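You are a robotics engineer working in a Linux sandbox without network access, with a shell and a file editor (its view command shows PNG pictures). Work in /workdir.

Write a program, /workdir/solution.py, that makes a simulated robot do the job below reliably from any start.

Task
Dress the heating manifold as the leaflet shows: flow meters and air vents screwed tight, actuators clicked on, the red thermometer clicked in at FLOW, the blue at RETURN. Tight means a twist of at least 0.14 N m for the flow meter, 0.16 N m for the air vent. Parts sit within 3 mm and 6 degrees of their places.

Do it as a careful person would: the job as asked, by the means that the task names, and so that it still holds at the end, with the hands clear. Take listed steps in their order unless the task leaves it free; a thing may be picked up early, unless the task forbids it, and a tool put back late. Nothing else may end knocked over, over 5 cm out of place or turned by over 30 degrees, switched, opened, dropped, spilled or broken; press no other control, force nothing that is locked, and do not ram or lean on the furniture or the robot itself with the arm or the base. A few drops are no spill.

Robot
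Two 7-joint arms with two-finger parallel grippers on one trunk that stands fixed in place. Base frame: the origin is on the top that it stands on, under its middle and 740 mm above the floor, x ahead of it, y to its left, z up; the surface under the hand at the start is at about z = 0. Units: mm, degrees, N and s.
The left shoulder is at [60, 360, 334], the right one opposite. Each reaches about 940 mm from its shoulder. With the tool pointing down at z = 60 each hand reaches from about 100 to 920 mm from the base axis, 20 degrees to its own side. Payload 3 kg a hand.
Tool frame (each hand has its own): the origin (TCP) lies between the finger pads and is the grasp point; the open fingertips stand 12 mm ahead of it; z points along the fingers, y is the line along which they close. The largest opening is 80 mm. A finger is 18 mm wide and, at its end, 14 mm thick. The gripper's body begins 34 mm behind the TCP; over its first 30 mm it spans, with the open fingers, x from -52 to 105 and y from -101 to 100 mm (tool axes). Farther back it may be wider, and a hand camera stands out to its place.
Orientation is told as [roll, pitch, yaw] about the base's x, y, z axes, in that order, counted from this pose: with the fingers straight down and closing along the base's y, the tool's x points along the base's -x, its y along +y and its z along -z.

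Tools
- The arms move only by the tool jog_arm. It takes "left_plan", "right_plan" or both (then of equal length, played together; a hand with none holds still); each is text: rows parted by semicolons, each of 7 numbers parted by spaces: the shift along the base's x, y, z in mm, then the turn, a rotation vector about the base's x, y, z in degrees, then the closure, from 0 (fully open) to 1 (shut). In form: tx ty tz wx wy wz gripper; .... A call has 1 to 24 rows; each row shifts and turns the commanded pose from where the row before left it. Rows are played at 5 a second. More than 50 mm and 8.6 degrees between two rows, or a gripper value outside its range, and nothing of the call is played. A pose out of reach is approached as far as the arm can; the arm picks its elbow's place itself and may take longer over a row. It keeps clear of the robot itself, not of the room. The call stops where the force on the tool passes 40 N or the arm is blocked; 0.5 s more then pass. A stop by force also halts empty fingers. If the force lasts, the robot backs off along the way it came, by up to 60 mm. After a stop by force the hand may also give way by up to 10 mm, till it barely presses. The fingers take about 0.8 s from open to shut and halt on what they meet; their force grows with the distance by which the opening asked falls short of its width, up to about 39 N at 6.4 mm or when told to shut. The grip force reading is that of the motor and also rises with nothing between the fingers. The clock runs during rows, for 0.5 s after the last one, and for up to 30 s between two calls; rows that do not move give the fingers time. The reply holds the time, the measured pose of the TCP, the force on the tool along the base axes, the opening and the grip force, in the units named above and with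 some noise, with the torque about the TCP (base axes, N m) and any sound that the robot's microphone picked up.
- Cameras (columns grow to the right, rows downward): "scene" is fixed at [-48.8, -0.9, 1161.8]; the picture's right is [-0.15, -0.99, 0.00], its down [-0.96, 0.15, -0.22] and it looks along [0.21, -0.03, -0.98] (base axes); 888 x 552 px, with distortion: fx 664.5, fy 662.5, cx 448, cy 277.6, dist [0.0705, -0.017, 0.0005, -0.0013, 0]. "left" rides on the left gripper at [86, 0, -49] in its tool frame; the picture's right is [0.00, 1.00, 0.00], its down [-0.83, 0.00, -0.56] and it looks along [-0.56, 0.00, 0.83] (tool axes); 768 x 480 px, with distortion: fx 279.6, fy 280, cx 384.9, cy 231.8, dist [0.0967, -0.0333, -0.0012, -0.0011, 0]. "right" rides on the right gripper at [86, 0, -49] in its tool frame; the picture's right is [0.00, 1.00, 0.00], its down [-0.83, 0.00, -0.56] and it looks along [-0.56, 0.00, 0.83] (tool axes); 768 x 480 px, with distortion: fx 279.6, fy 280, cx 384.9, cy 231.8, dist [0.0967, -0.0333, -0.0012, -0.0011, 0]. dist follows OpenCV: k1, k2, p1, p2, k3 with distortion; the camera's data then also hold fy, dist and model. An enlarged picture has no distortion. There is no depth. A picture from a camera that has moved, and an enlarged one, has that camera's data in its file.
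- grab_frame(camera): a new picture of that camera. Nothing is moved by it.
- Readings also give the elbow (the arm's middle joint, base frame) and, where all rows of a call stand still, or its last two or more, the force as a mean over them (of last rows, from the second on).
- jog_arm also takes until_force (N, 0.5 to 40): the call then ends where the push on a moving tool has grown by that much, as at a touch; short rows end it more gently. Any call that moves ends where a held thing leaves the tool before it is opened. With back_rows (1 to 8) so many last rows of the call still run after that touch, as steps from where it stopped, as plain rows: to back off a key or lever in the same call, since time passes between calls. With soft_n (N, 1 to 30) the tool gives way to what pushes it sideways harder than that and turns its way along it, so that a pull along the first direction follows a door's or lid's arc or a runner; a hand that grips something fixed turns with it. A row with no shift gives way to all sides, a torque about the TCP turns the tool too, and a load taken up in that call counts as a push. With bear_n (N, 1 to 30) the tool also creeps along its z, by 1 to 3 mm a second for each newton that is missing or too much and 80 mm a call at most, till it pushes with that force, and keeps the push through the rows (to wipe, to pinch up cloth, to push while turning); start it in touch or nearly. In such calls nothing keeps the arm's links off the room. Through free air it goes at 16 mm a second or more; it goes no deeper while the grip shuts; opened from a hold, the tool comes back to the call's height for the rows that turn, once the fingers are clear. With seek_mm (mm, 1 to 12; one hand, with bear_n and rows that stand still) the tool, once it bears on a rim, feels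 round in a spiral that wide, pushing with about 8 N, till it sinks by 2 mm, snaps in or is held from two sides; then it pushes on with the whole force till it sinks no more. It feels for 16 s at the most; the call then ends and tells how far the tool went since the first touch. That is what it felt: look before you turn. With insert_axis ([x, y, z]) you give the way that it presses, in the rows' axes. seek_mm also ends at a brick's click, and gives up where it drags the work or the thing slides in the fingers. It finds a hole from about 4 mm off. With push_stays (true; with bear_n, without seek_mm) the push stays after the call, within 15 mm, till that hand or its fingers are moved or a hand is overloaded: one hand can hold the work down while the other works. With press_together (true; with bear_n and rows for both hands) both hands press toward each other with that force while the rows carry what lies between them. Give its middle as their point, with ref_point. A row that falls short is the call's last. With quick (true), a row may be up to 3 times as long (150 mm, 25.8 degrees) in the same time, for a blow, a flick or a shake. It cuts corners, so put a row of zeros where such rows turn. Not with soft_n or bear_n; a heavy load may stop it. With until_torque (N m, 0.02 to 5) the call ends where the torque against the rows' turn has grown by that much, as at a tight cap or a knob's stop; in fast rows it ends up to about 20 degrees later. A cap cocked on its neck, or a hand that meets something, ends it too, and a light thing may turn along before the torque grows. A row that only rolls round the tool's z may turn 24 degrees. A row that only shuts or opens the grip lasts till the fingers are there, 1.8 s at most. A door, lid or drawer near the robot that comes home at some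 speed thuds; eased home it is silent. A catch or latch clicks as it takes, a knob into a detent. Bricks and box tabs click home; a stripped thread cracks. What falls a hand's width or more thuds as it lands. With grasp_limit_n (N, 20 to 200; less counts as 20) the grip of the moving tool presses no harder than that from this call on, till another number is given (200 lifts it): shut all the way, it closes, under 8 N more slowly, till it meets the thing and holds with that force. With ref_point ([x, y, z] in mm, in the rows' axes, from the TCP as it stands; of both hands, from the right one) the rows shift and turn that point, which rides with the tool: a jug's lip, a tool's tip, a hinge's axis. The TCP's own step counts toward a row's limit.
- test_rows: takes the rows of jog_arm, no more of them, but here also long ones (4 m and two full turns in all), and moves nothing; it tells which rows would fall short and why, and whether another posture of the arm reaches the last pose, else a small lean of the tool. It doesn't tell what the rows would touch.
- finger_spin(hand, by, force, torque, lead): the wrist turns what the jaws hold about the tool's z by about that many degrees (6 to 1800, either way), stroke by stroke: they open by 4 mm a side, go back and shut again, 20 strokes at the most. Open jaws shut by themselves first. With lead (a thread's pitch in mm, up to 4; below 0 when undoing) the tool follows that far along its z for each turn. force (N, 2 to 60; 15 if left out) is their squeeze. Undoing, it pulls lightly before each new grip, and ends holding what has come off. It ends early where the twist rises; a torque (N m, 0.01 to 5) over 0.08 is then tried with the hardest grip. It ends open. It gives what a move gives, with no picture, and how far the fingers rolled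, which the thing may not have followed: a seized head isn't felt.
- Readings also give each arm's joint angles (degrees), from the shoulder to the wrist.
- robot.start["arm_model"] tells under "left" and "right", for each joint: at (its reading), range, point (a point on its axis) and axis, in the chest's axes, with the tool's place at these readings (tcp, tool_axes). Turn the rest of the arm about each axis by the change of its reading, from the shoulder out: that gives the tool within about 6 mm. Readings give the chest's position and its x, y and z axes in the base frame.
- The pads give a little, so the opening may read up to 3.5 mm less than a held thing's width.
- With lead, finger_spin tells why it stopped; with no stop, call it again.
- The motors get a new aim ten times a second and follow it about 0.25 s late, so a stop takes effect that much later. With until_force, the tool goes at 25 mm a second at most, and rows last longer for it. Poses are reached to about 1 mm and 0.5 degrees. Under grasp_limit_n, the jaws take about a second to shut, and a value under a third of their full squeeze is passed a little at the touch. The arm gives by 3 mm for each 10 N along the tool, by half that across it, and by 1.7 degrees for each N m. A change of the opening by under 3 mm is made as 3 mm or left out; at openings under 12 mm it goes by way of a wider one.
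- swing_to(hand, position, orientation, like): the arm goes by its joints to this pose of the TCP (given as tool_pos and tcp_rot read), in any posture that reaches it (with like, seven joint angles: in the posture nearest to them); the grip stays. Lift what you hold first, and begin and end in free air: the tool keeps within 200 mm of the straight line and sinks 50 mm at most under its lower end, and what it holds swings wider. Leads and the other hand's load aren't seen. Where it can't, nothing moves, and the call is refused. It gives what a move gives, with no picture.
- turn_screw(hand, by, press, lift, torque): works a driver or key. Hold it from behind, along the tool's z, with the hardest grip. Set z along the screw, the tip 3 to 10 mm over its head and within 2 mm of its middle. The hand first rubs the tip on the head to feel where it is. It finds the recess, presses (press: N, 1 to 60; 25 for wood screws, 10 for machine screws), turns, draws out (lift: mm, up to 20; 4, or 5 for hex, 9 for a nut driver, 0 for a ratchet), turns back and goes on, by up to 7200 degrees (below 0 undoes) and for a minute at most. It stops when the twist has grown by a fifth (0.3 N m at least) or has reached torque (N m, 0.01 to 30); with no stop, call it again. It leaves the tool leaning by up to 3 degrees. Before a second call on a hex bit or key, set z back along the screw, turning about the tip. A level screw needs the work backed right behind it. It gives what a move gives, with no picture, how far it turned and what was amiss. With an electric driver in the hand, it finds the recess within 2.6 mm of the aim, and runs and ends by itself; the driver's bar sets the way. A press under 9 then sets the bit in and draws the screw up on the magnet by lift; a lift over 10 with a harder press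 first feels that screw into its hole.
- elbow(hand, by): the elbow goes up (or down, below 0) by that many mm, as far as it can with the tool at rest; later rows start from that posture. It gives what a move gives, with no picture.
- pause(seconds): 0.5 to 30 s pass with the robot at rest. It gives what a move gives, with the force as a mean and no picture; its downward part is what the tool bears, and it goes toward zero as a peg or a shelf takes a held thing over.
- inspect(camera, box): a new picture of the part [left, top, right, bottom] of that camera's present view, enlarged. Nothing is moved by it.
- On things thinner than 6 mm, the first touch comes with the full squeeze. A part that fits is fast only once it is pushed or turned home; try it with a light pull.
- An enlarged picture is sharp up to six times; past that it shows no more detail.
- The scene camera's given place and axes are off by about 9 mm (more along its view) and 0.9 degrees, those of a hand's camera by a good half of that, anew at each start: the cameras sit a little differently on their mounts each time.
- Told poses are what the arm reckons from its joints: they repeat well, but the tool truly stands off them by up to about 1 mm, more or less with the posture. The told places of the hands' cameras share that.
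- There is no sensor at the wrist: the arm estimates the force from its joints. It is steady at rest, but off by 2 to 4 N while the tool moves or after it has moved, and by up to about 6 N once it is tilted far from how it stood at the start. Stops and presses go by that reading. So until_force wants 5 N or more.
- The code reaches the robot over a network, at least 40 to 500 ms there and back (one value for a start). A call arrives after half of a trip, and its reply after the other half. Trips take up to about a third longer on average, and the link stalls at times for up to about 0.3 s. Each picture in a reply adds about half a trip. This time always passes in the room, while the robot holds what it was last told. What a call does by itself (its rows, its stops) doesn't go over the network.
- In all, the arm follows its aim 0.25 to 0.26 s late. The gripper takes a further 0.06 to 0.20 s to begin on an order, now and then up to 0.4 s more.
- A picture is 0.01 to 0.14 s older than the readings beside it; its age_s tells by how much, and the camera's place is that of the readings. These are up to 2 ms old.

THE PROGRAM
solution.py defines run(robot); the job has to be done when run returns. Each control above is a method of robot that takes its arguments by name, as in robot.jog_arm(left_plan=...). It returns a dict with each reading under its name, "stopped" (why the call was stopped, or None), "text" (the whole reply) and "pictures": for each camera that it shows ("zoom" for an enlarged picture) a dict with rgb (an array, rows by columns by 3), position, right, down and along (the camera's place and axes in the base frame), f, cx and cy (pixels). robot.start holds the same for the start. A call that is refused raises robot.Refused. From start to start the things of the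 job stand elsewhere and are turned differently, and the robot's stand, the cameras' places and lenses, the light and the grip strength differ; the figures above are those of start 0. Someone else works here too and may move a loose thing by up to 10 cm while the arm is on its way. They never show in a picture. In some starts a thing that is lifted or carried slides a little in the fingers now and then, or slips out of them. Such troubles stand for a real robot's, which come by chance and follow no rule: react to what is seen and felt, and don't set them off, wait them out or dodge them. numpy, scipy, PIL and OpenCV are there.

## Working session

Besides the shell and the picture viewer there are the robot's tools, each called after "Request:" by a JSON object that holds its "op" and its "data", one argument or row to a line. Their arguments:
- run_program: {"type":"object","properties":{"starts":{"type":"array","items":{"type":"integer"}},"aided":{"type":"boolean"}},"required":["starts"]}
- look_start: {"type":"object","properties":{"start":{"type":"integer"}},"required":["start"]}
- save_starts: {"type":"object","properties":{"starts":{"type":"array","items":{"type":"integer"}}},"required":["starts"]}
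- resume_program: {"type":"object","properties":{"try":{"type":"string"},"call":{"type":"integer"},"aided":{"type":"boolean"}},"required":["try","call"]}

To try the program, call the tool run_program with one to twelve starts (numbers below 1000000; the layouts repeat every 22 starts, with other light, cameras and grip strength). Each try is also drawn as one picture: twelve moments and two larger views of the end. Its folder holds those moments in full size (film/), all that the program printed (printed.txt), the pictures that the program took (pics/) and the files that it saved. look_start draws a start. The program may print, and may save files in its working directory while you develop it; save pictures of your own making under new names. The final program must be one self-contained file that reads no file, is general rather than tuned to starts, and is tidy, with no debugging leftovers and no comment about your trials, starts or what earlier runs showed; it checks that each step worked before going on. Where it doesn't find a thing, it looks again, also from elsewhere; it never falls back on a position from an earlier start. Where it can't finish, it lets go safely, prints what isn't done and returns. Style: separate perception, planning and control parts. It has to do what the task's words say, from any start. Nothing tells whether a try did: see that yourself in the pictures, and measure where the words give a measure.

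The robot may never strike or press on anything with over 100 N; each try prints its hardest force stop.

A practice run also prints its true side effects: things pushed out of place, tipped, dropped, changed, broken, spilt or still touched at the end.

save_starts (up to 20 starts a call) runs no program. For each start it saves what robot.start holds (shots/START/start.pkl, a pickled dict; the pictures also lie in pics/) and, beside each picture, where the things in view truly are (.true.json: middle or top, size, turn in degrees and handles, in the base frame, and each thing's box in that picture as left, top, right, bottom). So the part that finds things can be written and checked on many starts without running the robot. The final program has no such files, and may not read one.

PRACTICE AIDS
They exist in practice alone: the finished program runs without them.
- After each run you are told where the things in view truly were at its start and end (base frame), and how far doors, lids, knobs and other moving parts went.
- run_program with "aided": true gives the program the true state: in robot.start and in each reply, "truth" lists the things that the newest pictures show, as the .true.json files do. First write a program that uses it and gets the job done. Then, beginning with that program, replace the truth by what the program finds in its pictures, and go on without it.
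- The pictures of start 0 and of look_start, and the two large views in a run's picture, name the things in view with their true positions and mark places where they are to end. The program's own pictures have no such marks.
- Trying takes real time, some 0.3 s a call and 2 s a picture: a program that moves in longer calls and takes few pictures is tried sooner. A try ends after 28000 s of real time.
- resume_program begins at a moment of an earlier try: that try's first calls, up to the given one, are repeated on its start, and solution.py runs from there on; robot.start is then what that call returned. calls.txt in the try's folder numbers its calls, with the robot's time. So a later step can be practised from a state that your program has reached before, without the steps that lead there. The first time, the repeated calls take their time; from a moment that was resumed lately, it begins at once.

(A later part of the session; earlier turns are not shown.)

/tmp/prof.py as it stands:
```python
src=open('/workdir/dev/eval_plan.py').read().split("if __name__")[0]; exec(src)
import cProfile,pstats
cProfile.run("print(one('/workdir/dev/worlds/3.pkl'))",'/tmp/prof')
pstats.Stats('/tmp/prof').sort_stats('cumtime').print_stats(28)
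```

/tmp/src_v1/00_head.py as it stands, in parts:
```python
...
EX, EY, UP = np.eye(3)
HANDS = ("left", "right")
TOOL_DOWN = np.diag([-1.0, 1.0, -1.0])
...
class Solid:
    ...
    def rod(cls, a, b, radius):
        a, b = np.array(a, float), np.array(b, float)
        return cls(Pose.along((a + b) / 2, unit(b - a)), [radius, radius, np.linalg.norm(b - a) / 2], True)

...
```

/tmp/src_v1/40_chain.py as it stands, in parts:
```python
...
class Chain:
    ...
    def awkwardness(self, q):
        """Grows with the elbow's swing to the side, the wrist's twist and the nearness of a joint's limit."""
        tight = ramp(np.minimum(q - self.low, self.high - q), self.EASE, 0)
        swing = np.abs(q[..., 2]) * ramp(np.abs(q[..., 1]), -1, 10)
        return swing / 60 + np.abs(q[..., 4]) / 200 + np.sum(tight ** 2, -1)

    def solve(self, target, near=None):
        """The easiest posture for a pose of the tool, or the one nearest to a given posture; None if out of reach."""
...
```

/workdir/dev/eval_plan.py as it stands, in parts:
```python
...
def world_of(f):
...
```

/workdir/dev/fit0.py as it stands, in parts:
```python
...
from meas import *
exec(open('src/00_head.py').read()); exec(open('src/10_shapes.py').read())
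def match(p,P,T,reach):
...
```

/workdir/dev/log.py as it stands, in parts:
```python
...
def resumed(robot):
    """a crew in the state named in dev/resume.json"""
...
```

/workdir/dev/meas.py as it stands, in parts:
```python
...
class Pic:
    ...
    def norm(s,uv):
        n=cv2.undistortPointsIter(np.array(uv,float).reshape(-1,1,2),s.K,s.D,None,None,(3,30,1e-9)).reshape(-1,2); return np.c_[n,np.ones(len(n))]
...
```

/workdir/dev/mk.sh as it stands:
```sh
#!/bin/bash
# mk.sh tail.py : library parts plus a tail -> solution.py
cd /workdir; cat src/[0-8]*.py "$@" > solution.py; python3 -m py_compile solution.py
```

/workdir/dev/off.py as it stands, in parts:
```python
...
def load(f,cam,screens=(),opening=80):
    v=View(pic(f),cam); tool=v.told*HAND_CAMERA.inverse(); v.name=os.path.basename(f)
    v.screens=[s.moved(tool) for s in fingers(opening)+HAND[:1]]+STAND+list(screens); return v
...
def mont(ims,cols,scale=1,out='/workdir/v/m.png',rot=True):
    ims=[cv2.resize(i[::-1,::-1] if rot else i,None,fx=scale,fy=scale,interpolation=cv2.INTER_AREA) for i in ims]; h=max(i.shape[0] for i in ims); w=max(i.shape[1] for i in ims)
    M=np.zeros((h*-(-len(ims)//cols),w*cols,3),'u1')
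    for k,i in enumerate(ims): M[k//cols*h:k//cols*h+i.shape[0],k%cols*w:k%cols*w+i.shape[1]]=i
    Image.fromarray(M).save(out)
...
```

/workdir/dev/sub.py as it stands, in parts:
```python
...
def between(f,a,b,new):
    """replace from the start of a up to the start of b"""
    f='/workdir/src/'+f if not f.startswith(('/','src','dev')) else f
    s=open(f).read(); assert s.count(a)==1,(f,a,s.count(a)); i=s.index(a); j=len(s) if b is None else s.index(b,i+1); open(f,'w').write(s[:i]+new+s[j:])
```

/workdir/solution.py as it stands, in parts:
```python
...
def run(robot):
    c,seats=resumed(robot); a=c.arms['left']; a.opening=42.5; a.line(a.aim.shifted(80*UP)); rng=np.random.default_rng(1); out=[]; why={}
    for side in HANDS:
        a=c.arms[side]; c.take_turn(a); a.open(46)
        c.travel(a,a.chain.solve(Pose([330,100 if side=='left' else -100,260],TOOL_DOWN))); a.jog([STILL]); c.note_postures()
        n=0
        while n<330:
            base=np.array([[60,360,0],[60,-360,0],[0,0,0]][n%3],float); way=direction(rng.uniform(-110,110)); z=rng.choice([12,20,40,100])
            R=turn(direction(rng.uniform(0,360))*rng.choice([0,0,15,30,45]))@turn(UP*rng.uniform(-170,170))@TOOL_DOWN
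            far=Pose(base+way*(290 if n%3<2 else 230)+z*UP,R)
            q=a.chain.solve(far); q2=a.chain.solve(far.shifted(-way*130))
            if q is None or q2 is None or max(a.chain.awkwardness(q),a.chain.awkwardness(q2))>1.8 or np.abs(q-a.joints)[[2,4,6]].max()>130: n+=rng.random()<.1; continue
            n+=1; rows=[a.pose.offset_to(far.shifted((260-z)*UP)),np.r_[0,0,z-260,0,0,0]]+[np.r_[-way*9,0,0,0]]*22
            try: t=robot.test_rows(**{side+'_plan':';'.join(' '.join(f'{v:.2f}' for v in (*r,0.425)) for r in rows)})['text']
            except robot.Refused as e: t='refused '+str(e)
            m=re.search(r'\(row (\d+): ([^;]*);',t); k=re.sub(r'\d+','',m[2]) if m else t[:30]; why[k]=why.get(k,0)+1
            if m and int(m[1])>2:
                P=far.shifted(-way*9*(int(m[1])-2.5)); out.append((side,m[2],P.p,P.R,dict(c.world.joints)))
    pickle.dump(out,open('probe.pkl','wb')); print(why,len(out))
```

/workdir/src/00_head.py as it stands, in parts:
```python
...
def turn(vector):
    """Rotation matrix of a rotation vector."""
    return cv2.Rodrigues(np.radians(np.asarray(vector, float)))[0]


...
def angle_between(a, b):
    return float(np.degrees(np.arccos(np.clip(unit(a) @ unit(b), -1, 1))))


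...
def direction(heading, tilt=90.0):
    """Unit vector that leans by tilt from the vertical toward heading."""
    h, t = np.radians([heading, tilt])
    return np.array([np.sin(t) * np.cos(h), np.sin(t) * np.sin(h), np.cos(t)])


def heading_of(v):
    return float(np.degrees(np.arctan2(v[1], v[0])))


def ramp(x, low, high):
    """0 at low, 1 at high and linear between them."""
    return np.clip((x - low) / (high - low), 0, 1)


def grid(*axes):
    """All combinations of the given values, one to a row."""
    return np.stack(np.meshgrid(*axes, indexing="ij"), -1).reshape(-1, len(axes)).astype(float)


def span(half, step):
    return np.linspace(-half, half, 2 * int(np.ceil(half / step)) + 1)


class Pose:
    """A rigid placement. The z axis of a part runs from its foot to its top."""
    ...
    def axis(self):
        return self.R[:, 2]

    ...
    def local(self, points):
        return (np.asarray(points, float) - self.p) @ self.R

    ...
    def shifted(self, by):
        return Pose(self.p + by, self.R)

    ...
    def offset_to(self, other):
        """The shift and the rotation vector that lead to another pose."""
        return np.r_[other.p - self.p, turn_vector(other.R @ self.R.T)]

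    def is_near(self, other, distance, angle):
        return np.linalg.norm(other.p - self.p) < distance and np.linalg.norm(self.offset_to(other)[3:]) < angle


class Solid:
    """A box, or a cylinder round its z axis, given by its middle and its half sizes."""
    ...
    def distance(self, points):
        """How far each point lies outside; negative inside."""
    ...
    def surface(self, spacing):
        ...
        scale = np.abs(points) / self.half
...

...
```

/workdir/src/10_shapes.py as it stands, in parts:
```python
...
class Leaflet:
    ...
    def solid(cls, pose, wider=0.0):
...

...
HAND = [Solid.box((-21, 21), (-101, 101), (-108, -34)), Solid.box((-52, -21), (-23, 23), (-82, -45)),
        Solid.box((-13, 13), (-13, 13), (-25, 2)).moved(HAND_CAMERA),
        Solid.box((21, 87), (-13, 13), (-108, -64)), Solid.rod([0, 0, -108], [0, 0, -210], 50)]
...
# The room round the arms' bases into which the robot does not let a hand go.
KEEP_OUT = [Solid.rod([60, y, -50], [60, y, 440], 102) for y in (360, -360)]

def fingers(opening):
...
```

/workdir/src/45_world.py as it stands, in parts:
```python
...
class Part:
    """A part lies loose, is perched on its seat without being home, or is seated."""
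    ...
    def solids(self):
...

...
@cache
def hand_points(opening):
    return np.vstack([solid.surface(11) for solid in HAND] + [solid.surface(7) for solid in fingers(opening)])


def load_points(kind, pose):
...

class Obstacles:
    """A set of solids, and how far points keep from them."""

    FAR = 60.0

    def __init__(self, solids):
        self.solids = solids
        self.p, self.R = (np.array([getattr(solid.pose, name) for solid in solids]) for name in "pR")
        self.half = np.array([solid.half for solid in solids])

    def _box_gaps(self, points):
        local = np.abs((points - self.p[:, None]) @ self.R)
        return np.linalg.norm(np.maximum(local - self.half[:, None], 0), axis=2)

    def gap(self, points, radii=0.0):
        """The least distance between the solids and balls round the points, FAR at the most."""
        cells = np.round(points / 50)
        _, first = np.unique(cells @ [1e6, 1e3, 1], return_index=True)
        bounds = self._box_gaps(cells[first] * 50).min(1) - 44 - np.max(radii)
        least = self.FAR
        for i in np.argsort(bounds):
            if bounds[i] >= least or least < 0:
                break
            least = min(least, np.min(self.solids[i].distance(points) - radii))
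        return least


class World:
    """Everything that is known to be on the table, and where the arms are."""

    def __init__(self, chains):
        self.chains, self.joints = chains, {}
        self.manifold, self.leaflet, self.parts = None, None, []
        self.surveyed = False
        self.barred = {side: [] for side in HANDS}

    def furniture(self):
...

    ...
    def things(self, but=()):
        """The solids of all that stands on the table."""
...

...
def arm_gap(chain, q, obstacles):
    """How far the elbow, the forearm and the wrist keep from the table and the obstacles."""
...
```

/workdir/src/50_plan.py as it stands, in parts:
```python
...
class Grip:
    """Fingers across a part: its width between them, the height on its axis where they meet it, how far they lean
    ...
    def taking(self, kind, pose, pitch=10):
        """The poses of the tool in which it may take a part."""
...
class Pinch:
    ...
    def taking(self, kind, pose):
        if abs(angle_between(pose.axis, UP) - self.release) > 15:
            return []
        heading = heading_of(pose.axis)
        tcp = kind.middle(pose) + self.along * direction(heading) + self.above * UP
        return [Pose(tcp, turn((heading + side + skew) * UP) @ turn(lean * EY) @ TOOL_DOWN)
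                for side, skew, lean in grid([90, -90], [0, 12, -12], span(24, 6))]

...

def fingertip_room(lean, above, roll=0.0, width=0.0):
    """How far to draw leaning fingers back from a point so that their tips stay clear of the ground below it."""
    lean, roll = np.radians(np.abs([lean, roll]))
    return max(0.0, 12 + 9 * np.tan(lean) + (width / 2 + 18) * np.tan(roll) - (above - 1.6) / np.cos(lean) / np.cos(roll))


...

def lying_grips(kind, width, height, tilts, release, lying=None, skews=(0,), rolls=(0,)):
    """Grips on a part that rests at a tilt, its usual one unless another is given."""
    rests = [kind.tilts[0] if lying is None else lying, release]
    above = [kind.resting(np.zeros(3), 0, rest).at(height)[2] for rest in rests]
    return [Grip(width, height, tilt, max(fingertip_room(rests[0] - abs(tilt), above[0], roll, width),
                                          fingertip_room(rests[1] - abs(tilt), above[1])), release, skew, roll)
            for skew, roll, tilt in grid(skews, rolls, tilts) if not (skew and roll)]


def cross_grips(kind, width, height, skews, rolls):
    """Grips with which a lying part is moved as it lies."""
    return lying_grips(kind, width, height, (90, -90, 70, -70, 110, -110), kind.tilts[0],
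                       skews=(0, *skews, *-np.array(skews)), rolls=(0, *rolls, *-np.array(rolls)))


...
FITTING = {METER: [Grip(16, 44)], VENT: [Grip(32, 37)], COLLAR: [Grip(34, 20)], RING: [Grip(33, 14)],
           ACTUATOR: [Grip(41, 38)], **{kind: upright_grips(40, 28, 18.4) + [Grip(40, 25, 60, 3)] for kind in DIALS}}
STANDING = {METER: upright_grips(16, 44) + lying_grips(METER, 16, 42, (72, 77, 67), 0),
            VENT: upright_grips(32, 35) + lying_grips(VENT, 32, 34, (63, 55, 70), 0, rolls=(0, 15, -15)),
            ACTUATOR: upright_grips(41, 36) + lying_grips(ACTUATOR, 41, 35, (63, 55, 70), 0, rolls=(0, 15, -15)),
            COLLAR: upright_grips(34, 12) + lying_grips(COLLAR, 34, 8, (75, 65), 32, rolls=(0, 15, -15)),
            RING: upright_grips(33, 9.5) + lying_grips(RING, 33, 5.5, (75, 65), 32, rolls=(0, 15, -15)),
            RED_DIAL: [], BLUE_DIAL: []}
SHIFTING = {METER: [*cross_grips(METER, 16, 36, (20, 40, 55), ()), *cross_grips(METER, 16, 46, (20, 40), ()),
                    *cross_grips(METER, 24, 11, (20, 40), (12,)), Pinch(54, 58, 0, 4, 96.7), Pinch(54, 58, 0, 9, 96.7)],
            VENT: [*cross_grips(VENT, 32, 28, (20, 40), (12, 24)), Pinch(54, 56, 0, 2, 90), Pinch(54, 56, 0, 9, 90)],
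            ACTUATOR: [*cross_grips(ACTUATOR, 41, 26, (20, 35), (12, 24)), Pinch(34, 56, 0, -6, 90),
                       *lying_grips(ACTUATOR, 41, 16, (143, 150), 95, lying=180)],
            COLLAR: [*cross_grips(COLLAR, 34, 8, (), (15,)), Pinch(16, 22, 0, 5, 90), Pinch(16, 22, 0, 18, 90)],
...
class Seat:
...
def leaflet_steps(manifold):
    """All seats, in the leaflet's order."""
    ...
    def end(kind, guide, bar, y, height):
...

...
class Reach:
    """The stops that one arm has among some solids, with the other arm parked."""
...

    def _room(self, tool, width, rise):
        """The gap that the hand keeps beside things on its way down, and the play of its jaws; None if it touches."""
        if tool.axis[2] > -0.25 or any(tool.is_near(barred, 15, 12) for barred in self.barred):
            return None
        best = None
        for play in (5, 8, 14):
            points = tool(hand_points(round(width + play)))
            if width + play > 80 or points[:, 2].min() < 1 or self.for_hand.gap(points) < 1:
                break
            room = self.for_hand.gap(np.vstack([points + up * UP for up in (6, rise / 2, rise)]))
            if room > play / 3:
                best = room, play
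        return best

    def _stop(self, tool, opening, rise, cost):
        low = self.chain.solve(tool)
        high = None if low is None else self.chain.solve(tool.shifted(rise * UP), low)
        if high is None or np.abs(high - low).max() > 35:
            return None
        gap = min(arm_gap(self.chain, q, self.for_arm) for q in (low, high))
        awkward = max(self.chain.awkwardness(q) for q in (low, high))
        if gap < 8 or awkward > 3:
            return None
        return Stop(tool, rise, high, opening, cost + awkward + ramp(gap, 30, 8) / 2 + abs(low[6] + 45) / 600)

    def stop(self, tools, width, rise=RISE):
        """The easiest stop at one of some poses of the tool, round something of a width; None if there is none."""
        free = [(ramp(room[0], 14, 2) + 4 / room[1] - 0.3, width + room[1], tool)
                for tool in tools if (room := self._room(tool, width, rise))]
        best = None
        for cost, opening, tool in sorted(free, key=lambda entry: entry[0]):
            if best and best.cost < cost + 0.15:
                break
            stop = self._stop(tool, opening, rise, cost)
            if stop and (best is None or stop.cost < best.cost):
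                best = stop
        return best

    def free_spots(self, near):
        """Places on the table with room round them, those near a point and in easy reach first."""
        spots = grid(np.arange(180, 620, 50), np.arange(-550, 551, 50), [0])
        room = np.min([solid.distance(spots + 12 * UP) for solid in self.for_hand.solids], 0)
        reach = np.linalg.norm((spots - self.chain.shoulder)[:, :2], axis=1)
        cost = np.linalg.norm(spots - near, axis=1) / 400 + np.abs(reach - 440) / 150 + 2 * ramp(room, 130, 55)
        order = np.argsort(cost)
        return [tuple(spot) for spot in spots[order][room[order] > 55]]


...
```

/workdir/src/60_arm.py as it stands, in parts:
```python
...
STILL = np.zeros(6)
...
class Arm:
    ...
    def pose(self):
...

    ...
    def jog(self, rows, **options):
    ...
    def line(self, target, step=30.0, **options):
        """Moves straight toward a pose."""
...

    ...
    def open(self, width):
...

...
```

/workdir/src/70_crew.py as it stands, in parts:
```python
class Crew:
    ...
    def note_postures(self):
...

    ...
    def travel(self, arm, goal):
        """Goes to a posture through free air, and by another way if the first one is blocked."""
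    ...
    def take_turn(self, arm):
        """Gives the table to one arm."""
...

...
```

```bash
cd /workdir; export OMP_NUM_THREADS=1 OPENBLAS_NUM_THREADS=1; cat > /tmp/e1.py <<'EOF'
import sys; sys.path.insert(0,'dev'); from sub import *
between('45_world.py','class Obstacles:','class World:','''class Obstacles:
    """A set of solids, and how far points keep from them."""

    FAR = 60.0

    def __init__(self, solids):
        self.solids = solids
        self.p, self.R = (np.array([getattr(solid.pose, name) for solid in solids]) for name in "pR")
        self.half = np.array([solid.half for solid in solids])

    def gap(self, points, radii=0.0, far=FAR):
        """The least distance between the solids and balls round the points, up to far."""
        cells = np.round(points / 30)
        _, first, cell = np.unique(cells @ [1e6, 1e3, 1], return_index=True, return_inverse=True)
        outside = np.maximum(np.abs((cells[first] * 30 - self.p[:, None]) @ self.R) - self.half[:, None], 0)
        bounds = np.sqrt(np.einsum("ijk,ijk->ij", outside, outside)) - 26 - np.max(radii)
        least, radii = far, np.broadcast_to(radii, len(points))
        for i in np.argsort(bounds.min(1)):
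            close = (bounds[i] < least)[cell]
            if least < 0 or not close.any():
                break
            least = min(least, np.min(self.solids[i].distance(points[close]) - radii[close]))
        return least


''')
sub('50_plan.py','self.for_hand.gap(points) < 1:','self.for_hand.gap(points, far=1) < 1:')
sub('50_plan.py','for up in (6, rise / 2, rise)]))','for up in (6, rise / 2, rise)]), far=14)')
EOF
python3 /tmp/e1.py; python3 /tmp/prof.py | cut -c1-150 | grep -v "^$" | head -22
```

```text
3:  Rm Lm Rm Rm~P9 Rm^72 Rm Rv~90 Rv^63 Rv Lv~110 Lv^63 Lv Lc Rc Rc Rc RT RT Rr Rr Lr^-25 Lr Lr^-25(2.0,0.1) Lr Ra Ra^70 Ra La^70 La Ra^70 Ra  [31 mov
Sun Dec 27 19:11:14 2026    /tmp/prof
         32567559 function calls (32513473 primitive calls) in 59.648 seconds
   Ordered by: cumulative time
   List reduced from 324 to 28 due to restriction <28>
   ncalls  tottime  percall  cumtime  percall filename:lineno(function)
        1    0.000    0.000   59.649   59.649 {built-in method builtins.exec}
        1    0.000    0.000   59.649   59.649 <string>:1(<module>)
        1    0.001    0.001   59.649   59.649 <string>:24(one)
       31    0.000    0.000   54.395    1.755 <string>:1506(next_move)
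     1859    0.048    0.000   52.992    0.029 <string>:1354(stop)
       31    0.001    0.000   52.548    1.695 <string>:1450(next_move)
    68156   19.292    0.000   39.710    0.001 <string>:938(gap)
    19799    1.111    0.000   38.762    0.002 <string>:1329(_room)
       94    0.007    0.000   31.375    0.334 <string>:1395(fits)
       75    0.002    0.000   31.212    0.416 <string>:1389(seating)
126692/93778    0.075    0.000   16.915    0.000 {built-in method builtins.any}
       21    0.002    0.000   16.215    0.772 <string>:1427(_relocations)
       63    0.001    0.000   15.034    0.239 <string>:1452(<genexpr>)
     3221    0.029    0.000   14.032    0.004 <string>:1343(_stop)
       17    0.000    0.000   13.988    0.823 <string>:1444(stands)
     6298    0.102    0.000   13.501    0.002 <string>:889(solve)
```

```bash
cd /workdir; export OMP_NUM_THREADS=1 OPENBLAS_NUM_THREADS=1; cat > /tmp/e1.py <<'EOF'
import sys; sys.path.insert(0,'dev'); from sub import *
between('45_world.py','    def gap(self, points, radii=0.0, far=FAR):','class World:','''    def gap(self, points, radii=0.0, far=FAR):
        """The least distance between the solids and balls round the points, up to far."""
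        low, high = points.min(0), points.max(0)
        middle = np.einsum("ij,ijk->ik", (low + high) / 2 - self.p, self.R)
        outside = np.abs(middle) - self.half - (high - low) / 2 @ np.abs(self.R)
        bounds, least = np.linalg.norm(np.maximum(outside, 0), axis=1) - np.max(radii), far
        for i in np.argsort(bounds):
            if bounds[i] >= least or least < 0:
                break
            least = min(least, np.min(self.solids[i].distance(points) - radii))
        return least


''')
sub('45_world.py','''@cache
def hand_points(opening):
    return np.vstack([solid.surface(11) for solid in HAND] + [solid.surface(7) for solid in fingers(opening)])
''','''HAND_POINTS = np.vstack([solid.surface(11) for solid in HAND])


@cache
def finger_points(opening):
    return np.vstack([solid.surface(7) for solid in fingers(opening)])


def hand_points(opening):
    return np.vstack([HAND_POINTS, finger_points(opening)])
''')
between('50_plan.py','    def _room(self','    def _stop(self','''    def _clearance(self, points, rise):
        """The gap that points keep beside things on their way down; negative if they touch something at its end."""
        if points[:, 2].min() < 1 or self.for_hand.gap(points, far=1) < 1:
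            return -1.0
        return self.for_hand.gap(np.vstack([points + up * UP for up in (6, rise / 2, rise)]), far=14)

    def _room(self, tool, width, rise):
        """The gap that the hand keeps on its way down, and the widest play of its jaws; None if it touches."""
        if tool.axis[2] > -0.25 or any(tool.is_near(barred, 15, 12) for barred in self.barred):
            return None
        body = self._clearance(tool(HAND_POINTS), rise)
        for play in (14, 8, 5):
            if width + play <= 80 and body > play / 3:
                room = min(body, self._clearance(tool(finger_points(round(width + play))), rise))
                if room > play / 3:
                    return room, play
        return None

''')
between('50_plan.py','    def stop(self, tools','    def free_spots','''    def stop(self, tools, width, rise=RISE):
        """The easiest stop at one of some poses of the tool, round something of a width; None if there is none."""
        best, stride = None, len(tools) // 18 + 1
        for batch in (tools[i::stride] for i in range(stride)):
            if best and best.cost < 0.4:
                break
            free = [(ramp(room[0], 14, 2) + 4 / room[1] - 0.3, width + room[1], tool)
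                    for tool in batch if (room := self._room(tool, width, rise))]
            for cost, opening, tool in sorted(free, key=lambda entry: entry[0]):
                if best and best.cost < cost + 0.15:
                    break
                stop = self._stop(tool, opening, rise, cost)
                if stop and (best is None or stop.cost < best.cost):
                    best = stop
        return best

''')
EOF
python3 /tmp/e1.py; python3 /tmp/prof.py | cut -c1-250 | grep -v "^$" | head -22
```

```text
3:  Lm Rm Rm Rm~-110s-20 Rm^72 Rm Rv~90 Rv^63 Rv Lv~110 Lv^63 Lv Lc Rc Rc Rc RT RT Rr Rr Lr^-25 Lr Lr^-25(2.0,0.1) Lr Ra Ra^70 Ra La^70 La Ra^70 Ra  [31 moves 23s max 2s]
Sun Dec 27 19:12:03 2026    /tmp/prof
         18697768 function calls (18669977 primitive calls) in 23.003 seconds
   Ordered by: cumulative time
   List reduced from 311 to 28 due to restriction <28>
   ncalls  tottime  percall  cumtime  percall filename:lineno(function)
        1    0.000    0.000   23.004   23.004 {built-in method builtins.exec}
        1    0.000    0.000   23.004   23.004 <string>:1(<module>)
        1    0.001    0.001   23.004   23.004 <string>:24(one)
       31    0.001    0.000   18.375    0.593 <string>:1518(next_move)
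       31    0.001    0.000   17.416    0.562 <string>:1462(next_move)
     1891    0.028    0.000   16.908    0.009 <string>:1363(stop)
       95    0.007    0.000   10.239    0.108 <string>:1407(fits)
     4569    0.082    0.000   10.206    0.002 <string>:889(solve)
     2355    0.022    0.000   10.000    0.004 <string>:1352(_stop)
     8330    1.440    0.000    9.752    0.001 <string>:860(_postures)
    37247    0.864    0.000    8.279    0.000 <string>:945(gap)
       75    0.002    0.000    7.029    0.094 <string>:1401(seating)
       21    0.002    0.000    6.836    0.326 <string>:1439(_relocations)
    15151    0.048    0.000    6.822    0.000 <string>:1340(_room)
    19997    0.255    0.000    6.451    0.000 <string>:1334(_clearance)
       17    0.000    0.000    5.319    0.313 <string>:1456(stands)
```

```bash
cd /workdir; export OMP_NUM_THREADS=1 OPENBLAS_NUM_THREADS=1; time timeout 570 python3 dev/eval_plan.py > /tmp/plan_all.txt 2>&1; grep -E "NO|!R|Error" /tmp/plan_all.txt | sed -E 's/ [LR][a-zT]( |$)/ /g; s/ [LR][a-zT]( |$)/ /g'; grep -o "\[[0-9]* moves.*" /tmp/plan_all.txt | tr '\n' ' '
```

```text
1:  Rm^72 Lm^72 Rm~P9 Rm^72 Lc Lc^15(1.8,0.1) Rr Lr(1.9,0.7) Rr^45 **NO adapter ring 4 [([121, -250], 180, 0)] La^-15 Ra^70 Ra^70 Ra~P-6 Ra^70  [31 moves 56s max 10s]
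4:  Rm^72 Rm^72 Lc RT Lr^15 **NO adapter ring 4 [([180, -340], -180, 0)] Ra^70 Ra^70 Ra~90 Ra^70 Ra~143 Ra^70  [29 moves 34s max 6s]
5:  Lv~110 Lm^72 Lm^72 Rm~P9 Rm^72 Lv^63 Rc^-15 Rc^45 **NO locking collar 4 [([76, 242], 0, 0)] **NO red thermometer at FLOW [([456, -72], -89, 47)] Lr Rr^-15(4.0,0.1) La^70r-15(1.6,0.4) Ra^70r-15(1.6,0.7) Ra~143 Ra^70  [33 moves 28s max 5s]
6:  Rm^72 Lm~-90 Lm^72 Rm~90s-20 Rm^72 **NO air vent at RETURN [([470, -147], -3, 90)] Lc^-15 Rr Lr^-25 Lr^-15 Ra^70 Ra^70 Ra~P-6 Ra^70  [32 moves 33s max 6s]
10:  Lm^67 Rm~110r-12 Rm^72 **NO flow meter 4 [([184, 413], 139, 97)] Lv~P9 Lv^63 Rc Rr Ra Ra^70 La^70  [27 moves 16s max 2s]
11:  Rm^72 Lm~-90 Lm^72 Rm^72 Rv~90r12 Rv^63 Rv~P9 Rv^63 Rc^-15 **NO locking collar 4 [([163, 295], 0, 0)] Lr Lr^-15 **NO adapter ring 4 [([108, -252], 0, 0)] Ra^70 Ra^70 Ra^70r15(1.9,0.3)  [33 moves 25s max 1s]
13:  Lm~-90 Lm^72 Rm~90 Lm^72 Rm~-90 Rm^72 Lv~90r12 Lv^63 Rc **NO blue thermometer at RETURN [([463, 14], 105, 47)] Rr^25 Rr^15 **NO adapter ring 4 [([183, -284], 0, 0)] Ra^70 Ra^70r-15 Ra~-90 Ra^70  [34 moves 50s max 6s]
16:  Lm~-90 Lm^72 Lm~-90 Lm^72 Rm~P9 Rm^72 Lc **NO locking collar 4 [([109, 242], 0, 0)] Rr **NO adapter ring 3 [([174, -386], -180, 0), ([62, -239], 180, 0)] Ra^70 La^70r-15(1.8,0.3) Ra~-90 Ra^70  [29 moves 13s max 1s]
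[34 moves 27s max 3s] [31 moves 56s max 10s] [36 moves 32s max 6s] [31 moves 18s max 1s] [29 moves 34s max 6s] [33 moves 28s max 5s] [32 moves 33s max 6s] [34 moves 39s max 7s] [33 moves 19s max 2s] [34 moves 39s max 9s] [27 moves 16s max 2s] [33 moves 25s max 1s] [30 moves 37s max 9s] [34 moves 50s max 6s] [32 moves 46s max 10s] [36 moves 21s max 2s] [29 moves 13s max 1s] [35 moves 38s max 6s] [37 moves 21s max 3s] [31 moves 17s max 2s] [38 moves 37s max 7s] [32 moves 33s max 6s] 
real	5m41.221s
user	11m14.673s
sys	0m0.169s
```

```bash
cd /workdir; cat > dev/t_x.py <<'EOF'
def run(robot):
    c,seats=resumed(robot); a=c.arms['left']; a.opening=42.5; a.line(a.aim.shifted(80*UP)); rng=np.random.default_rng(1); out=[]; why={}
    def test(side,rows):
        try: t=robot.test_rows(**{side+'_plan':';'.join(' '.join(f'{v:.2f}' for v in (*r,0.45)) for r in rows)})['text']
        except robot.Refused as e: t='refused '+str(e)
        m=re.search(r'\(row (\d+): ([^;]*);',t); k=re.sub(r'\d+','',m[2]) if m else t[:30]; why[k]=why.get(k,0)+1
        return (int(m[1]),m[2]) if m else (0,'')
    for side in HANDS:
        a=c.arms[side]; c.take_turn(a); a.open(44)
        c.travel(a,a.chain.solve(Pose([330,100 if side=='left' else -100,260],TOOL_DOWN))); a.jog([STILL]); c.note_postures()
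        n=0
        while n<260:
            sg=rng.choice([1,-1]); base=np.array([60,360*sg,0.]); b=-sg*rng.uniform(-30,100); way=direction(b); tilt=rng.choice([-25,-15,0,45,50,55,55,60]); z=rng.choice([17,17,30,82])+(6 if tilt==60 else 0)
            az=rng.uniform(-45,45)
            R=turn(UP*(b+az+(0 if tilt>0 else 180)))@turn(tilt*EY)@TOOL_DOWN
            far=Pose(base+way*220+z*UP,R)
            q=a.chain.solve(far); q2=None if q is None else a.chain.solve(far.shifted(-way*95),q)
            if q is None or q2 is None or max(a.chain.awkwardness(q),a.chain.awkwardness(q2))>2.6 or np.abs(q-a.joints)[[2,4,6]].max()>170: continue
            n+=1; rows=[a.pose.offset_to(far.shifted((260-z)*UP)),np.r_[0,0,z-260,0,0,0]]
            k,w=test(side,rows+[np.r_[-way*7,0,0,0]]*22)
            if k>3 and 'body' in w or 'other' in w:
                d=7*(k-3)-2; k2,w2=test(side,rows+[np.r_[-way*d,0,0,0]]+[np.r_[-way*1,0,0,0]]*14)
                if k2>3: P=far.shifted(-way*(d+k2-4)); out.append((side,w2,P.p,P.R,(tilt,az,b*-sg)))
    pickle.dump(out,open('probe.pkl','wb')); print(why,len(out))
EOF
dev/mk.sh dev/log.py dev/t_x.py
```

```text
(no output)
```

Request:
{"op": "resume_program", "data": {
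  "try": "026_start23",
  "call": 326
}}

```text
start 23: the program ran to its end; ended at 1503 s after 942 calls; force stops 0; side effects: none; picture: runs/034_start23/film.png
truly, at the start (base frame, mm): locking collar middle [25.0, 125.0, 8.0], turned -104.0 degrees; adapter ring middle [82.0, -138.0, 6.0], turned 173.0 degrees; locking collar middle [465.0, 212.0, 8.0], turned 6.0 degrees; adapter ring middle [122.0, -250.0, 6.0], turned -98.0 degrees; locking collar middle [139.0, -134.0, 8.0], turned 20.0 degrees; locking collar middle [338.0, 180.0, 8.0], turned 162.0 degrees; adapter ring middle [379.0, -490.0, 6.0], turned -24.0 degrees; flow meter middle [294.0, 88.0, 28.0], turned -110.0 degrees; valve actuator middle [216.0, -391.0, 27.0], turned -85.0 degrees; flow meter middle [257.0, 192.0, 11.0], turned 107.0 degrees; valve actuator middle [292.0, -433.0, 27.0], turned -96.0 degrees; flow meter middle [227.0, 86.0, 11.0], turned 178.0 degrees; valve actuator middle [381.0, -388.0, 21.0], turned -18.0 degrees; flow meter middle [354.0, 107.0, 11.0], turned 92.0 degrees; valve actuator middle [503.0, -399.0, 21.0], turned 28.0 degrees; air vent middle [404.0, -194.0, 27.0], turned -75.0 degrees
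truly, at the end (base frame, mm): locking collar middle [25.0, 125.0, 8.0], turned -104.0 degrees; adapter ring middle [82.0, -138.0, 6.0], turned 173.0 degrees; locking collar middle [465.0, 212.0, 8.0], turned 6.0 degrees; adapter ring middle [122.0, -250.0, 6.0], turned -98.0 degrees; locking collar middle [139.0, -134.0, 8.0], turned 20.0 degrees; adapter ring middle [108.0, -496.0, 6.0], turned -86.0 degrees; locking collar middle [338.0, 180.0, 8.0], turned 162.0 degrees; adapter ring middle [379.0, -490.0, 6.0], turned -24.0 degrees; flow meter middle [325.0, -65.0, 94.0], turned 159.0 degrees; valve actuator middle [216.0, -391.0, 27.0], turned -85.0 degrees; flow meter middle [325.0, -115.0, 94.0], turned -68.0 degrees; valve actuator middle [292.0, -433.0, 27.0], turned -96.0 degrees; flow meter middle [325.0, -215.0, 94.0], turned 113.0 degrees; valve actuator middle [381.0, -388.0, 21.0], turned -18.0 degrees; flow meter middle [325.0, -165.0, 94.0], turned 153.0 degrees; valve actuator middle [503.0, -399.0, 21.0], turned 28.0 degrees
{"the arm would meet the robot's body": 880, 'the arm would meet the other arm': 31, 'joint  at its end ( is at the shoulder)': 8, 'every row is in reach': 2, 'joint ,  at its end ( is at the shoulder)': 12} 411
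```

```bash
cd /workdir; cat > /tmp/p1.py <<'EOF'
exec(open('/workdir/dev/off.py').read())
D=pickle.load(open('runs/034_start23/probe.pkl','rb')); rows=[]
for side,why,p,R,(tilt,az,b) in D:
    P=Pose(p,R); bs=np.array([[60,360],[60,-360]]); i=np.argmin(np.linalg.norm(bs-p[:2],axis=1)); own=(i==0)==(side=='left')
    ds=[np.min(np.linalg.norm(P(s.surface(3))[:,:2]-bs[i],axis=1)) for s in HAND]+[min(np.min(np.linalg.norm(P(s.surface(3))[:,:2]-bs[i],axis=1)) for s in fingers(44))]
    rows.append((tilt,p[2],b,az,np.linalg.norm(p[:2]-bs[i]),own,'other' in why,*ds))
rows=np.array(sorted(rows)); pickle.dump(rows,open('/tmp/rows.pkl','wb'))
import matplotlib; matplotlib.use('Agg')
EOF
python3 /tmp/p1.py 2>&1 | tail -1; cat > /tmp/p2.py <<'EOF'
import pickle,numpy as np
np.set_printoptions(precision=0,suppress=True,linewidth=200)
r=pickle.load(open('/tmp/rows.pkl','rb')); m=r[:,7:].min(1); k=r[:,7:].argmin(1)
for t in np.unique(r[:,0]):
  for zs in ((0,26),(26,50),(50,100)):
    s=(r[:,0]==t)&(r[:,1]>zs[0])&(r[:,1]<zs[1])
    if s.sum(): print(t,zs,s.sum(),'d',np.percentile(r[s,4],[0,50,100]),'m',np.percentile(m[s],[0,10,50,90,100]),np.bincount(k[s],minlength=6))
s=(r[:,0]==55)&(r[:,1]<26); x=r[s]; print(np.c_[x[:,2:6],x[:,7:]][np.argsort(x[:,2])][::2])
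EOF
python3 /tmp/p2.py
```

```text
ModuleNotFoundError: No module named 'matplotlib'
-25.0 (0, 26) 9 d [130. 133. 139.] m [ 96.  97.  99. 101. 102.] [1 8 0 0 0 0]
-25.0 (26, 50) 6 d [129. 132. 135.] m [ 98.  99. 101. 102. 102.] [0 6 0 0 0 0]
-25.0 (50, 100) 4 d [130. 132. 134.] m [ 95.  96.  98. 100. 101.] [0 4 0 0 0 0]
-15.0 (0, 26) 10 d [141. 143. 145.] m [ 96.  98.  99. 102. 103.] [2 8 0 0 0 0]
-15.0 (26, 50) 3 d [141. 141. 143.] m [ 99.  99. 100. 101. 102.] [0 3 0 0 0 0]
-15.0 (50, 100) 8 d [141. 143. 144.] m [ 96.  97.  99. 102. 102.] [1 7 0 0 0 0]
0.0 (0, 26) 17 d [152. 156. 174.] m [ 98.  98. 100. 106. 112.] [ 3 14  0  0  0  0]
0.0 (26, 50) 15 d [153. 157. 176.] m [ 95.  97. 100. 106. 108.] [ 4 11  0  0  0  0]
0.0 (50, 100) 6 d [155. 160. 181.] m [100. 101. 102. 120. 126.] [1 5 0 0 0 0]
45.0 (0, 26) 48 d [128. 135. 137.] m [88. 90. 95. 97. 98.] [ 0  0 48  0  0  0]
45.0 (26, 50) 13 d [130. 134. 137.] m [89. 90. 94. 96. 97.] [ 0  0 13  0  0  0]
45.0 (50, 100) 4 d [118. 122. 124.] m [78. 78. 81. 83. 83.] [0 0 4 0 0 0]
50.0 (0, 26) 28 d [122. 126. 129.] m [89. 91. 94. 96. 96.] [ 0  0 23  0  0  5]
50.0 (26, 50) 17 d [124. 127. 129.] m [93. 94. 95. 96. 96.] [ 0  0 17  0  0  0]
50.0 (50, 100) 11 d [113. 121. 136.] m [ 82.  84.  88. 100. 102.] [ 0  0 10  0  0  1]
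55.0 (0, 26) 57 d [112. 118. 122.] m [84. 87. 92. 95. 96.] [ 0  0 30  0  0 27]
55.0 (26, 50) 40 d [114. 120. 132.] m [90. 92. 95. 97. 98.] [ 0  0 24  0  0 16]
55.0 (50, 100) 44 d [109. 128. 137.] m [ 87.  92. 100. 103. 103.] [ 0  0 19  0  0 25]
60.0 (0, 26) 33 d [102. 110. 124.] m [79. 85. 89. 92. 93.] [ 0  0  1  0  0 32]
60.0 (26, 50) 20 d [115. 122. 138.] m [ 97.  98. 101. 103. 104.] [ 0  0  1  0  0 19]
60.0 (50, 100) 18 d [113. 123. 136.] m [ 96.  99. 102. 102. 103.] [ 0  0  1  0  0 17]
[[-28. -21. 113.   1. 121. 155.  88. 111. 168.  90.]
 [-19.   5. 113.   1. 128. 162.  91. 115. 173.  99.]
 [-12.  31. 115.   1. 115. 152.  89. 111. 166.  87.]
 [ -7.  -6. 114.   1. 129. 162.  91. 116. 173.  99.]
 [ -3.   4. 112.   1. 128. 161.  90. 114. 172.  98.]
 [ -2.  -1. 114.   1. 130. 163.  92. 117. 174. 101.]
 [  1.  13. 114.   1. 127. 160.  90. 114. 172.  96.]
 [  6.  27. 119.   1. 122. 158.  93. 116. 172.  93.]
 [  8.  -6. 116.   0. 131. 164.  93. 118. 175. 101.]
 [ 11.  -1. 114.   1. 130. 163.  92. 117. 174. 101.]
 [ 12. -33. 120.   1. 116. 155.  94. 116. 169.  90.]
 [ 17. -12. 117.   1. 130. 163.  93. 118. 175. 100.]
 [ 19.  11. 117.   0. 131. 164.  93. 118. 176. 100.]
 [ 22. -24. 120.   0. 125. 161.  95. 118. 174.  95.]
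 [ 23. -30. 120.   0. 120. 157.  94. 116. 171.  92.]
 [ 26. -24. 119.   1. 125. 160.  94. 117. 173.  94.]
 [ 27.  19. 118.   1. 128. 161.  93. 117. 174.  97.]
 [ 30.  35. 121.   0. 115. 155.  96. 116. 168.  90.]
 [ 34.  40. 120.   1. 108. 151.  95. 114. 164.  87.]
 [ 40.  26. 119.   1. 123. 159.  94. 116. 172.  93.]
 [ 45. -25. 120.   1. 125. 160.  95. 118. 174.  95.]
 [ 48.  36. 121.   0. 114. 154.  96. 116. 168.  90.]
 [ 51.  38. 122.   1. 113. 154.  97. 117. 168.  90.]
 [ 55.   1. 117.   0. 133. 166.  95. 120. 177. 104.]
 [ 60.  -1. 116.   1. 132. 165.  94. 119. 176. 103.]
 [ 65.   6. 117.   1. 132. 165.  94. 119. 176. 102.]
 [ 68. -33. 120.   1. 117. 156.  94. 116. 169.  90.]
 [ 71.  29. 120.   1. 121. 158.  94. 117. 171.  92.]
 [ 81. -36. 120.   0. 113. 154.  95. 115. 167.  89.]]
```

```bash
cd /workdir; export OMP_NUM_THREADS=1 OPENBLAS_NUM_THREADS=1; cat > /tmp/e1.py <<'EOF'
import sys; sys.path.insert(0,'dev'); from sub import *
sub('10_shapes.py','KEEP_OUT = [Solid.rod([60, y, -50], [60, y, 440], 102) for y in (360, -360)]','''KEEP_OUT = [Solid.rod([60, y, -50], [60, y, top], radius) for y in (360, -360) for top, radius in ((95, 101), (440, 95))]''')
between('50_plan.py','def fingertip_room','def lying_grips','''def ground_room(lean, above, roll=0.0, width=0.0):
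    """How far to draw a leaning hand back from a point so that it stays clear of the ground below that point."""
    lean, roll = np.radians(np.abs([lean, roll]))
    lowest = max(12 + 9 * np.tan(lean) + (width / 2 + 18) * np.tan(roll), 52 * np.tan(lean) - 45)
    return max(0.0, lowest - (above - 1.6) / np.cos(lean) / np.cos(roll))


def upright_grips(width, height, ground=0.0):
    """Grips on a standing part. The flattest one reaches in closest to the arms' bases, and is never held low."""
    heights = {tilt: height for tilt in (0, 15, -15, 25, -25, 35, 45)} | {55: max(height, 14.3)}
    return [Grip(width, at, tilt, ground_room(tilt, at - ground)) for tilt, at in heights.items()]


''')
s=open('src/50_plan.py').read().replace('fingertip_room','ground_room'); open('src/50_plan.py','w').write(s)
sub('50_plan.py','grid([90, -90], [0, 12, -12], span(24, 6))]','grid([90, -90], [0, 12, -12], [*span(24, 6), 35, 45, 55])]')
sub('50_plan.py','(90, -90, 70, -70, 110, -110), kind','(90, -90, 70, -70, 110, -110, 130, -50, 145, -35), kind')
EOF
python3 /tmp/e1.py; cat > dev/why.py <<'EOF'
# why.py "[(layout,(x,y),filled)]"
exec(open('/workdir/dev/eval_plan.py').read().split("if __name__")[0])
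from collections import Counter
def why(r,tool,width,rise):
    if tool.axis[2]>-.25: return 'up'
    P=tool(hand_points(round(width+5)))
    if P[:,2].min()<1: return 'table'
    Q=np.vstack([P,P+rise*UP,P+rise/2*UP])
    if r._room(tool,width,rise) is None:
        i=int(np.argmin([s.distance(Q).min() for s in r.for_hand.solids])); D=r.for_hand.solids[i].distance(Q); return 'hit%d@%s:%.0f'%(i,','.join('%d'%x for x in tool.local(P[D.argmin()%len(P)])),D.min())
    low=r.chain.solve(tool)
    if low is None: return 'ik'
    high=r.chain.solve(tool.shifted(rise*UP),low)
    if high is None or np.abs(high-low).max()>35: return 'ik2'
    gap=min(arm_gap(r.chain,q,r.for_arm) for q in (low,high)); aw=max(r.chain.awkwardness(q) for q in (low,high))
    if gap<8: return 'arm:%.0f'%gap
    return ('awk:%.1f'%-aw) if aw>3 else 'OK:%.1f'%-r._stop(tool,width,rise,0).cost
def plot(w,p,R=260):
    im=np.full((520,520,3),255,'u1'); c=p.middle; sc=260/R
    for s in w.things()+KEEP_OUT:
        P=s.surface(4 if s.half.max()<300 else 12); P=P[(P[:,2]>0)&(P[:,2]<200)]
        for q in P: cv2.circle(im,(int(260-(q[1]-c[1])*sc),int(260-(q[0]-c[0])*sc)),0,(int(q[2]),80,200-int(q[2])),-1)
    return im
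def case(n,xy,filled):
    w=world_of(f'/workdir/dev/worlds/{n}.pkl'); p=min(w.parts,key=lambda p:np.linalg.norm(p.middle[:2]-xy)); S=leaflet_steps(w.manifold); done={s.kind for s in S[:filled]}
    w.parts=[q for q in w.parts if q is p or q.kind not in done|{p.kind}]+[Part(s.kind,s.pose,True) for s in S[:filled]]
    print('=====',n,p.kind.name,p.middle,'local',w.manifold.pose.local(p.middle),'axis',p.pose.axis,'leaflet',w.manifold.pose.local(w.leaflet.p)); IM.append(plot(w,p))
    for sd in HANDS:
        r=Reach(w,sd,w.things([p])); res=[]
        for T,tag in ((FITTING,'fit'),(STANDING,'stand'),(SHIFTING,'shift')):
            for g in T[p.kind]:
                for t in g.taking(p.kind,p.pose):
                    if r.chain.solve(t) is None: continue
                    res.append((why(r,t,g.straddle,65),tag,(g.height,g.tilt,g.skew,g.roll) if isinstance(g,Grip) else ('P',g.above,round(angle_between(t.axis,-UP))),round(heading_of(t.R[:,0]))))
        print(sd,Counter(re.match(r'[a-zA-Z]+\d*',x[0])[0] for x in res).most_common())
        for pre in ('OK','awk','arm','hit'):
            for x in sorted([x for x in res if x[0].startswith(pre)],key=lambda x:-float(x[0].split(':')[1]))[:3]: print('    ',*x)
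    return w,p
if __name__=='__main__':
    IM=[]
    for a in eval(sys.argv[1]): w,p=case(*a)
    print({i:(s.pose.p.round().tolist()) for i,s in enumerate(w.furniture())}); mont(IM,3,rot=False)
EOF
(timeout 500 python3 dev/eval_plan.py 1 4 5 10 11 13 16 | sed -E 's/ [LR][a-zT]( |$)/ /g; s/ [LR][a-zT]( |$)/ /g');  python3 dev/why.py "[(5,(456,-72),0),(13,(463,14),0),(6,(470,-147),0),(13,(183,-284),0)]"
```

```text
1:  Rm^72 Lm^72 Rm~P9 Rm^72 Lc Rc^55 Rr Lr(1.9,0.7) Rr^55 **NO adapter ring 4 [([121, -250], 180, 0)] La^-15 Ra^70 Ra^70 Ra~P-6 Ra^70  [31 moves 57s max 11s]
4:  Rm^72 Rm^72 Lc RT Lr^15 **NO adapter ring 4 [([180, -340], -180, 0)] Ra^70 Ra^70 Ra~90 Ra^70 Ra~145 Ra^70  [29 moves 34s max 6s]
5:  Lv~110 Lm^72 Lm^72 Rm~P9 Rm^72 Lv^70 Rc^-15 Rc^45 Lc^55 **NO red thermometer at FLOW [([456, -72], -89, 47)] Lr Rr^55 La^70r-15(1.6,0.4) Ra^70r-15(1.6,0.7) Ra~143 Ra^70  [34 moves 31s max 4s]
10:  Lm^67 Lm~P9 Lm^72 Rm~110r-12 Rm^72 Lv~P9 Lv^63 Rc Rr Ra Ra^70 La^70  [29 moves 16s max 2s]
11:  Rm^72 Lm~-90 Lm^72 Rm^72 Rv~90r12 Rv^70 Rv~P9 Rv^70 Lc^55 **NO locking collar 4 [([163, 295], 0, 0)] Lr Lr^-15 Rr^55 Ra^70 Ra^70 Ra^70r15(1.9,0.3)  [34 moves 28s max 2s]
13:  Lm~-90 Lm^72 Rm~90 Lm^72 Rm~-90 Rm^72 Lv~90r12 Lv^70 Rc **NO blue thermometer at RETURN [([463, 14], 105, 47)] Rr^25 Rr^15 **NO adapter ring 4 [([183, -284], 0, 0)] Ra^70 Ra^70r-15 Ra~-90 Ra^70  [34 moves 50s max 6s]
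16:  Lm~-90 Lm^72 Lm~-90 Lm^72 Rm~P9 Rm^72 Lc Lc^55 Lr Rr^55 Rr^55(1.9,0.6) Ra^70 La^70r-15(1.8,0.3) Ra~-90 Ra^70  [33 moves 15s max 1s]
===== 5 red thermometer [456.08 -72.12  10.55] local [171.05 -58.02  10.55] axis [ 0.01 -0.73  0.68] leaflet [241.53 -89.38   0.  ]
left [('hit11', 33), ('hit16', 24), ('hit19', 15), ('hit40', 14), ('table', 3), ('hit21', 1), ('up', 1)]
     hit16@4,41,11:-1 shift ('P', 24.5, 6) -179
     hit16@-8,41,12:-1 shift ('P', 24.5, 0) -179
     hit16@-8,45,12:-1 shift ('P', 24.5, 0) 169
right [('hit11', 33), ('hit16', 24), ('hit19', 15), ('hit40', 14), ('up', 11), ('table', 5), ('hit21', 1)]
     hit16@4,41,11:-1 shift ('P', 24.5, 6) -179
     hit16@-8,41,12:-1 shift ('P', 24.5, 0) -179
     hit16@-8,45,12:-1 shift ('P', 24.5, 0) 169
===== 13 blue thermometer [462.64  13.84  11.72] local [176.83  78.16  11.72] axis [-0.19  0.71  0.68] leaflet [234.99 -88.61   0.  ]
left [('hit33', 38), ('hit19', 27), ('hit12', 13), ('up', 10), ('hit11', 7), ('table', 5), ('hit29', 2)]
     hit33@9,-55,-5:-4 shift ('P', 24.5, 6) 27
     hit33@8,-52,11:-4 shift ('P', 24.5, 12) 27
     hit33@9,-52,11:-4 shift ('P', 24.5, 18) 27
right [('hit33', 38), ('hit19', 27), ('hit12', 13), ('hit11', 7), ('up', 6), ('table', 5), ('hit29', 2)]
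     hit33@9,-55,-5:-4 shift ('P', 24.5, 6) 27
     hit33@8,-52,11:-4 shift ('P', 24.5, 12) 27
     hit33@9,-52,11:-4 shift ('P', 24.5, 18) 27
===== 6 air vent [ 470.09 -146.79   16.  ] local [185.35 -82.13  16.  ] axis [ 1.   -0.06  0.  ] leaflet [243.95 -63.87   0.  ]
left [('hit11', 111), ('hit19', 80), ('table', 28), ('up', 13), ('hit38', 12), ('hit16', 1)]
     hit38@8,33,7:2 shift (28, np.float64(-70.0), np.float64(0.0), np.float64(12.0)) -179
     hit38@-5,-36,-6:0 shift (28, np.float64(110.0), np.float64(0.0), np.float64(12.0)) -8
     hit16@9,37,12:0 shift (28, np.float64(-70.0), np.float64(-20.0), np.float64(0.0)) 157
right [('hit11', 109), ('hit19', 90), ('up', 44), ('table', 35), ('hit38', 12), ('hit16', 1)]
     hit38@8,33,7:2 shift (28, np.float64(-70.0), np.float64(0.0), np.float64(12.0)) -179
     hit38@-5,-36,-6:0 shift (28, np.float64(110.0), np.float64(0.0), np.float64(12.0)) -8
     hit16@9,37,12:0 shift (28, np.float64(-70.0), np.float64(-20.0), np.float64(0.0)) 157
===== 13 adapter ring [ 183.39 -283.95    5.5 ] local [-102.46 -219.6     5.5 ] axis [0. 0. 1.] leaflet [234.99 -88.61   0.  ]
left [('hit67', 159), ('table', 143), ('up', 91), ('hit66', 87), ('hit13', 58)]
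     hit13@21,80,-52:-1 stand (9.5, -15, 0.0, 0.0) 60
     hit67@95,12,-40:-2 stand (9.5, 35, 0.0, 0.0) -140
     hit13@110,13,-62:-4 stand (9.5, -15, 0.0, 0.0) 50
right [('up', 211), ('table', 208), ('hit67', 115), ('hit66', 96), ('hit13', 59)]
     hit13@21,80,-52:-1 stand (9.5, -15, 0.0, 0.0) 60
     hit67@95,12,-40:-2 stand (9.5, 35, 0.0, 0.0) -140
     hit13@110,13,-62:-4 stand (9.5, -15, 0.0, 0.0) 50
{0: [0.0, 0.0, 5.0], 1: [2.0, 0.0, 95.0], 2: [0.0, 0.0, 715.0], 3: [-4.0, 360.0, -15.0], 4: [-18.0, 360.0, 65.0], 5: [60.0, 360.0, 10.0], 6: [60.0, 360.0, 235.0], 7: [-4.0, -360.0, -15.0], 8: [-18.0, -360.0, 65.0], 9: [60.0, -360.0, 10.0], 10: [60.0, -360.0, 235.0], 11: [376.0, -130.0, 38.0], 12: [376.0, 6.0, 37.0], 13: [286.0, -130.0, 38.0], 14: [286.0, 6.0, 37.0], 15: [331.0, -137.0, -20.0], 16: [465.0, -54.0, -13.0], 17: [953.0, 236.0, 975.0], 18: [286.0, -994.0, 975.0], 19: [641.0, -145.0, 59.0]}
```

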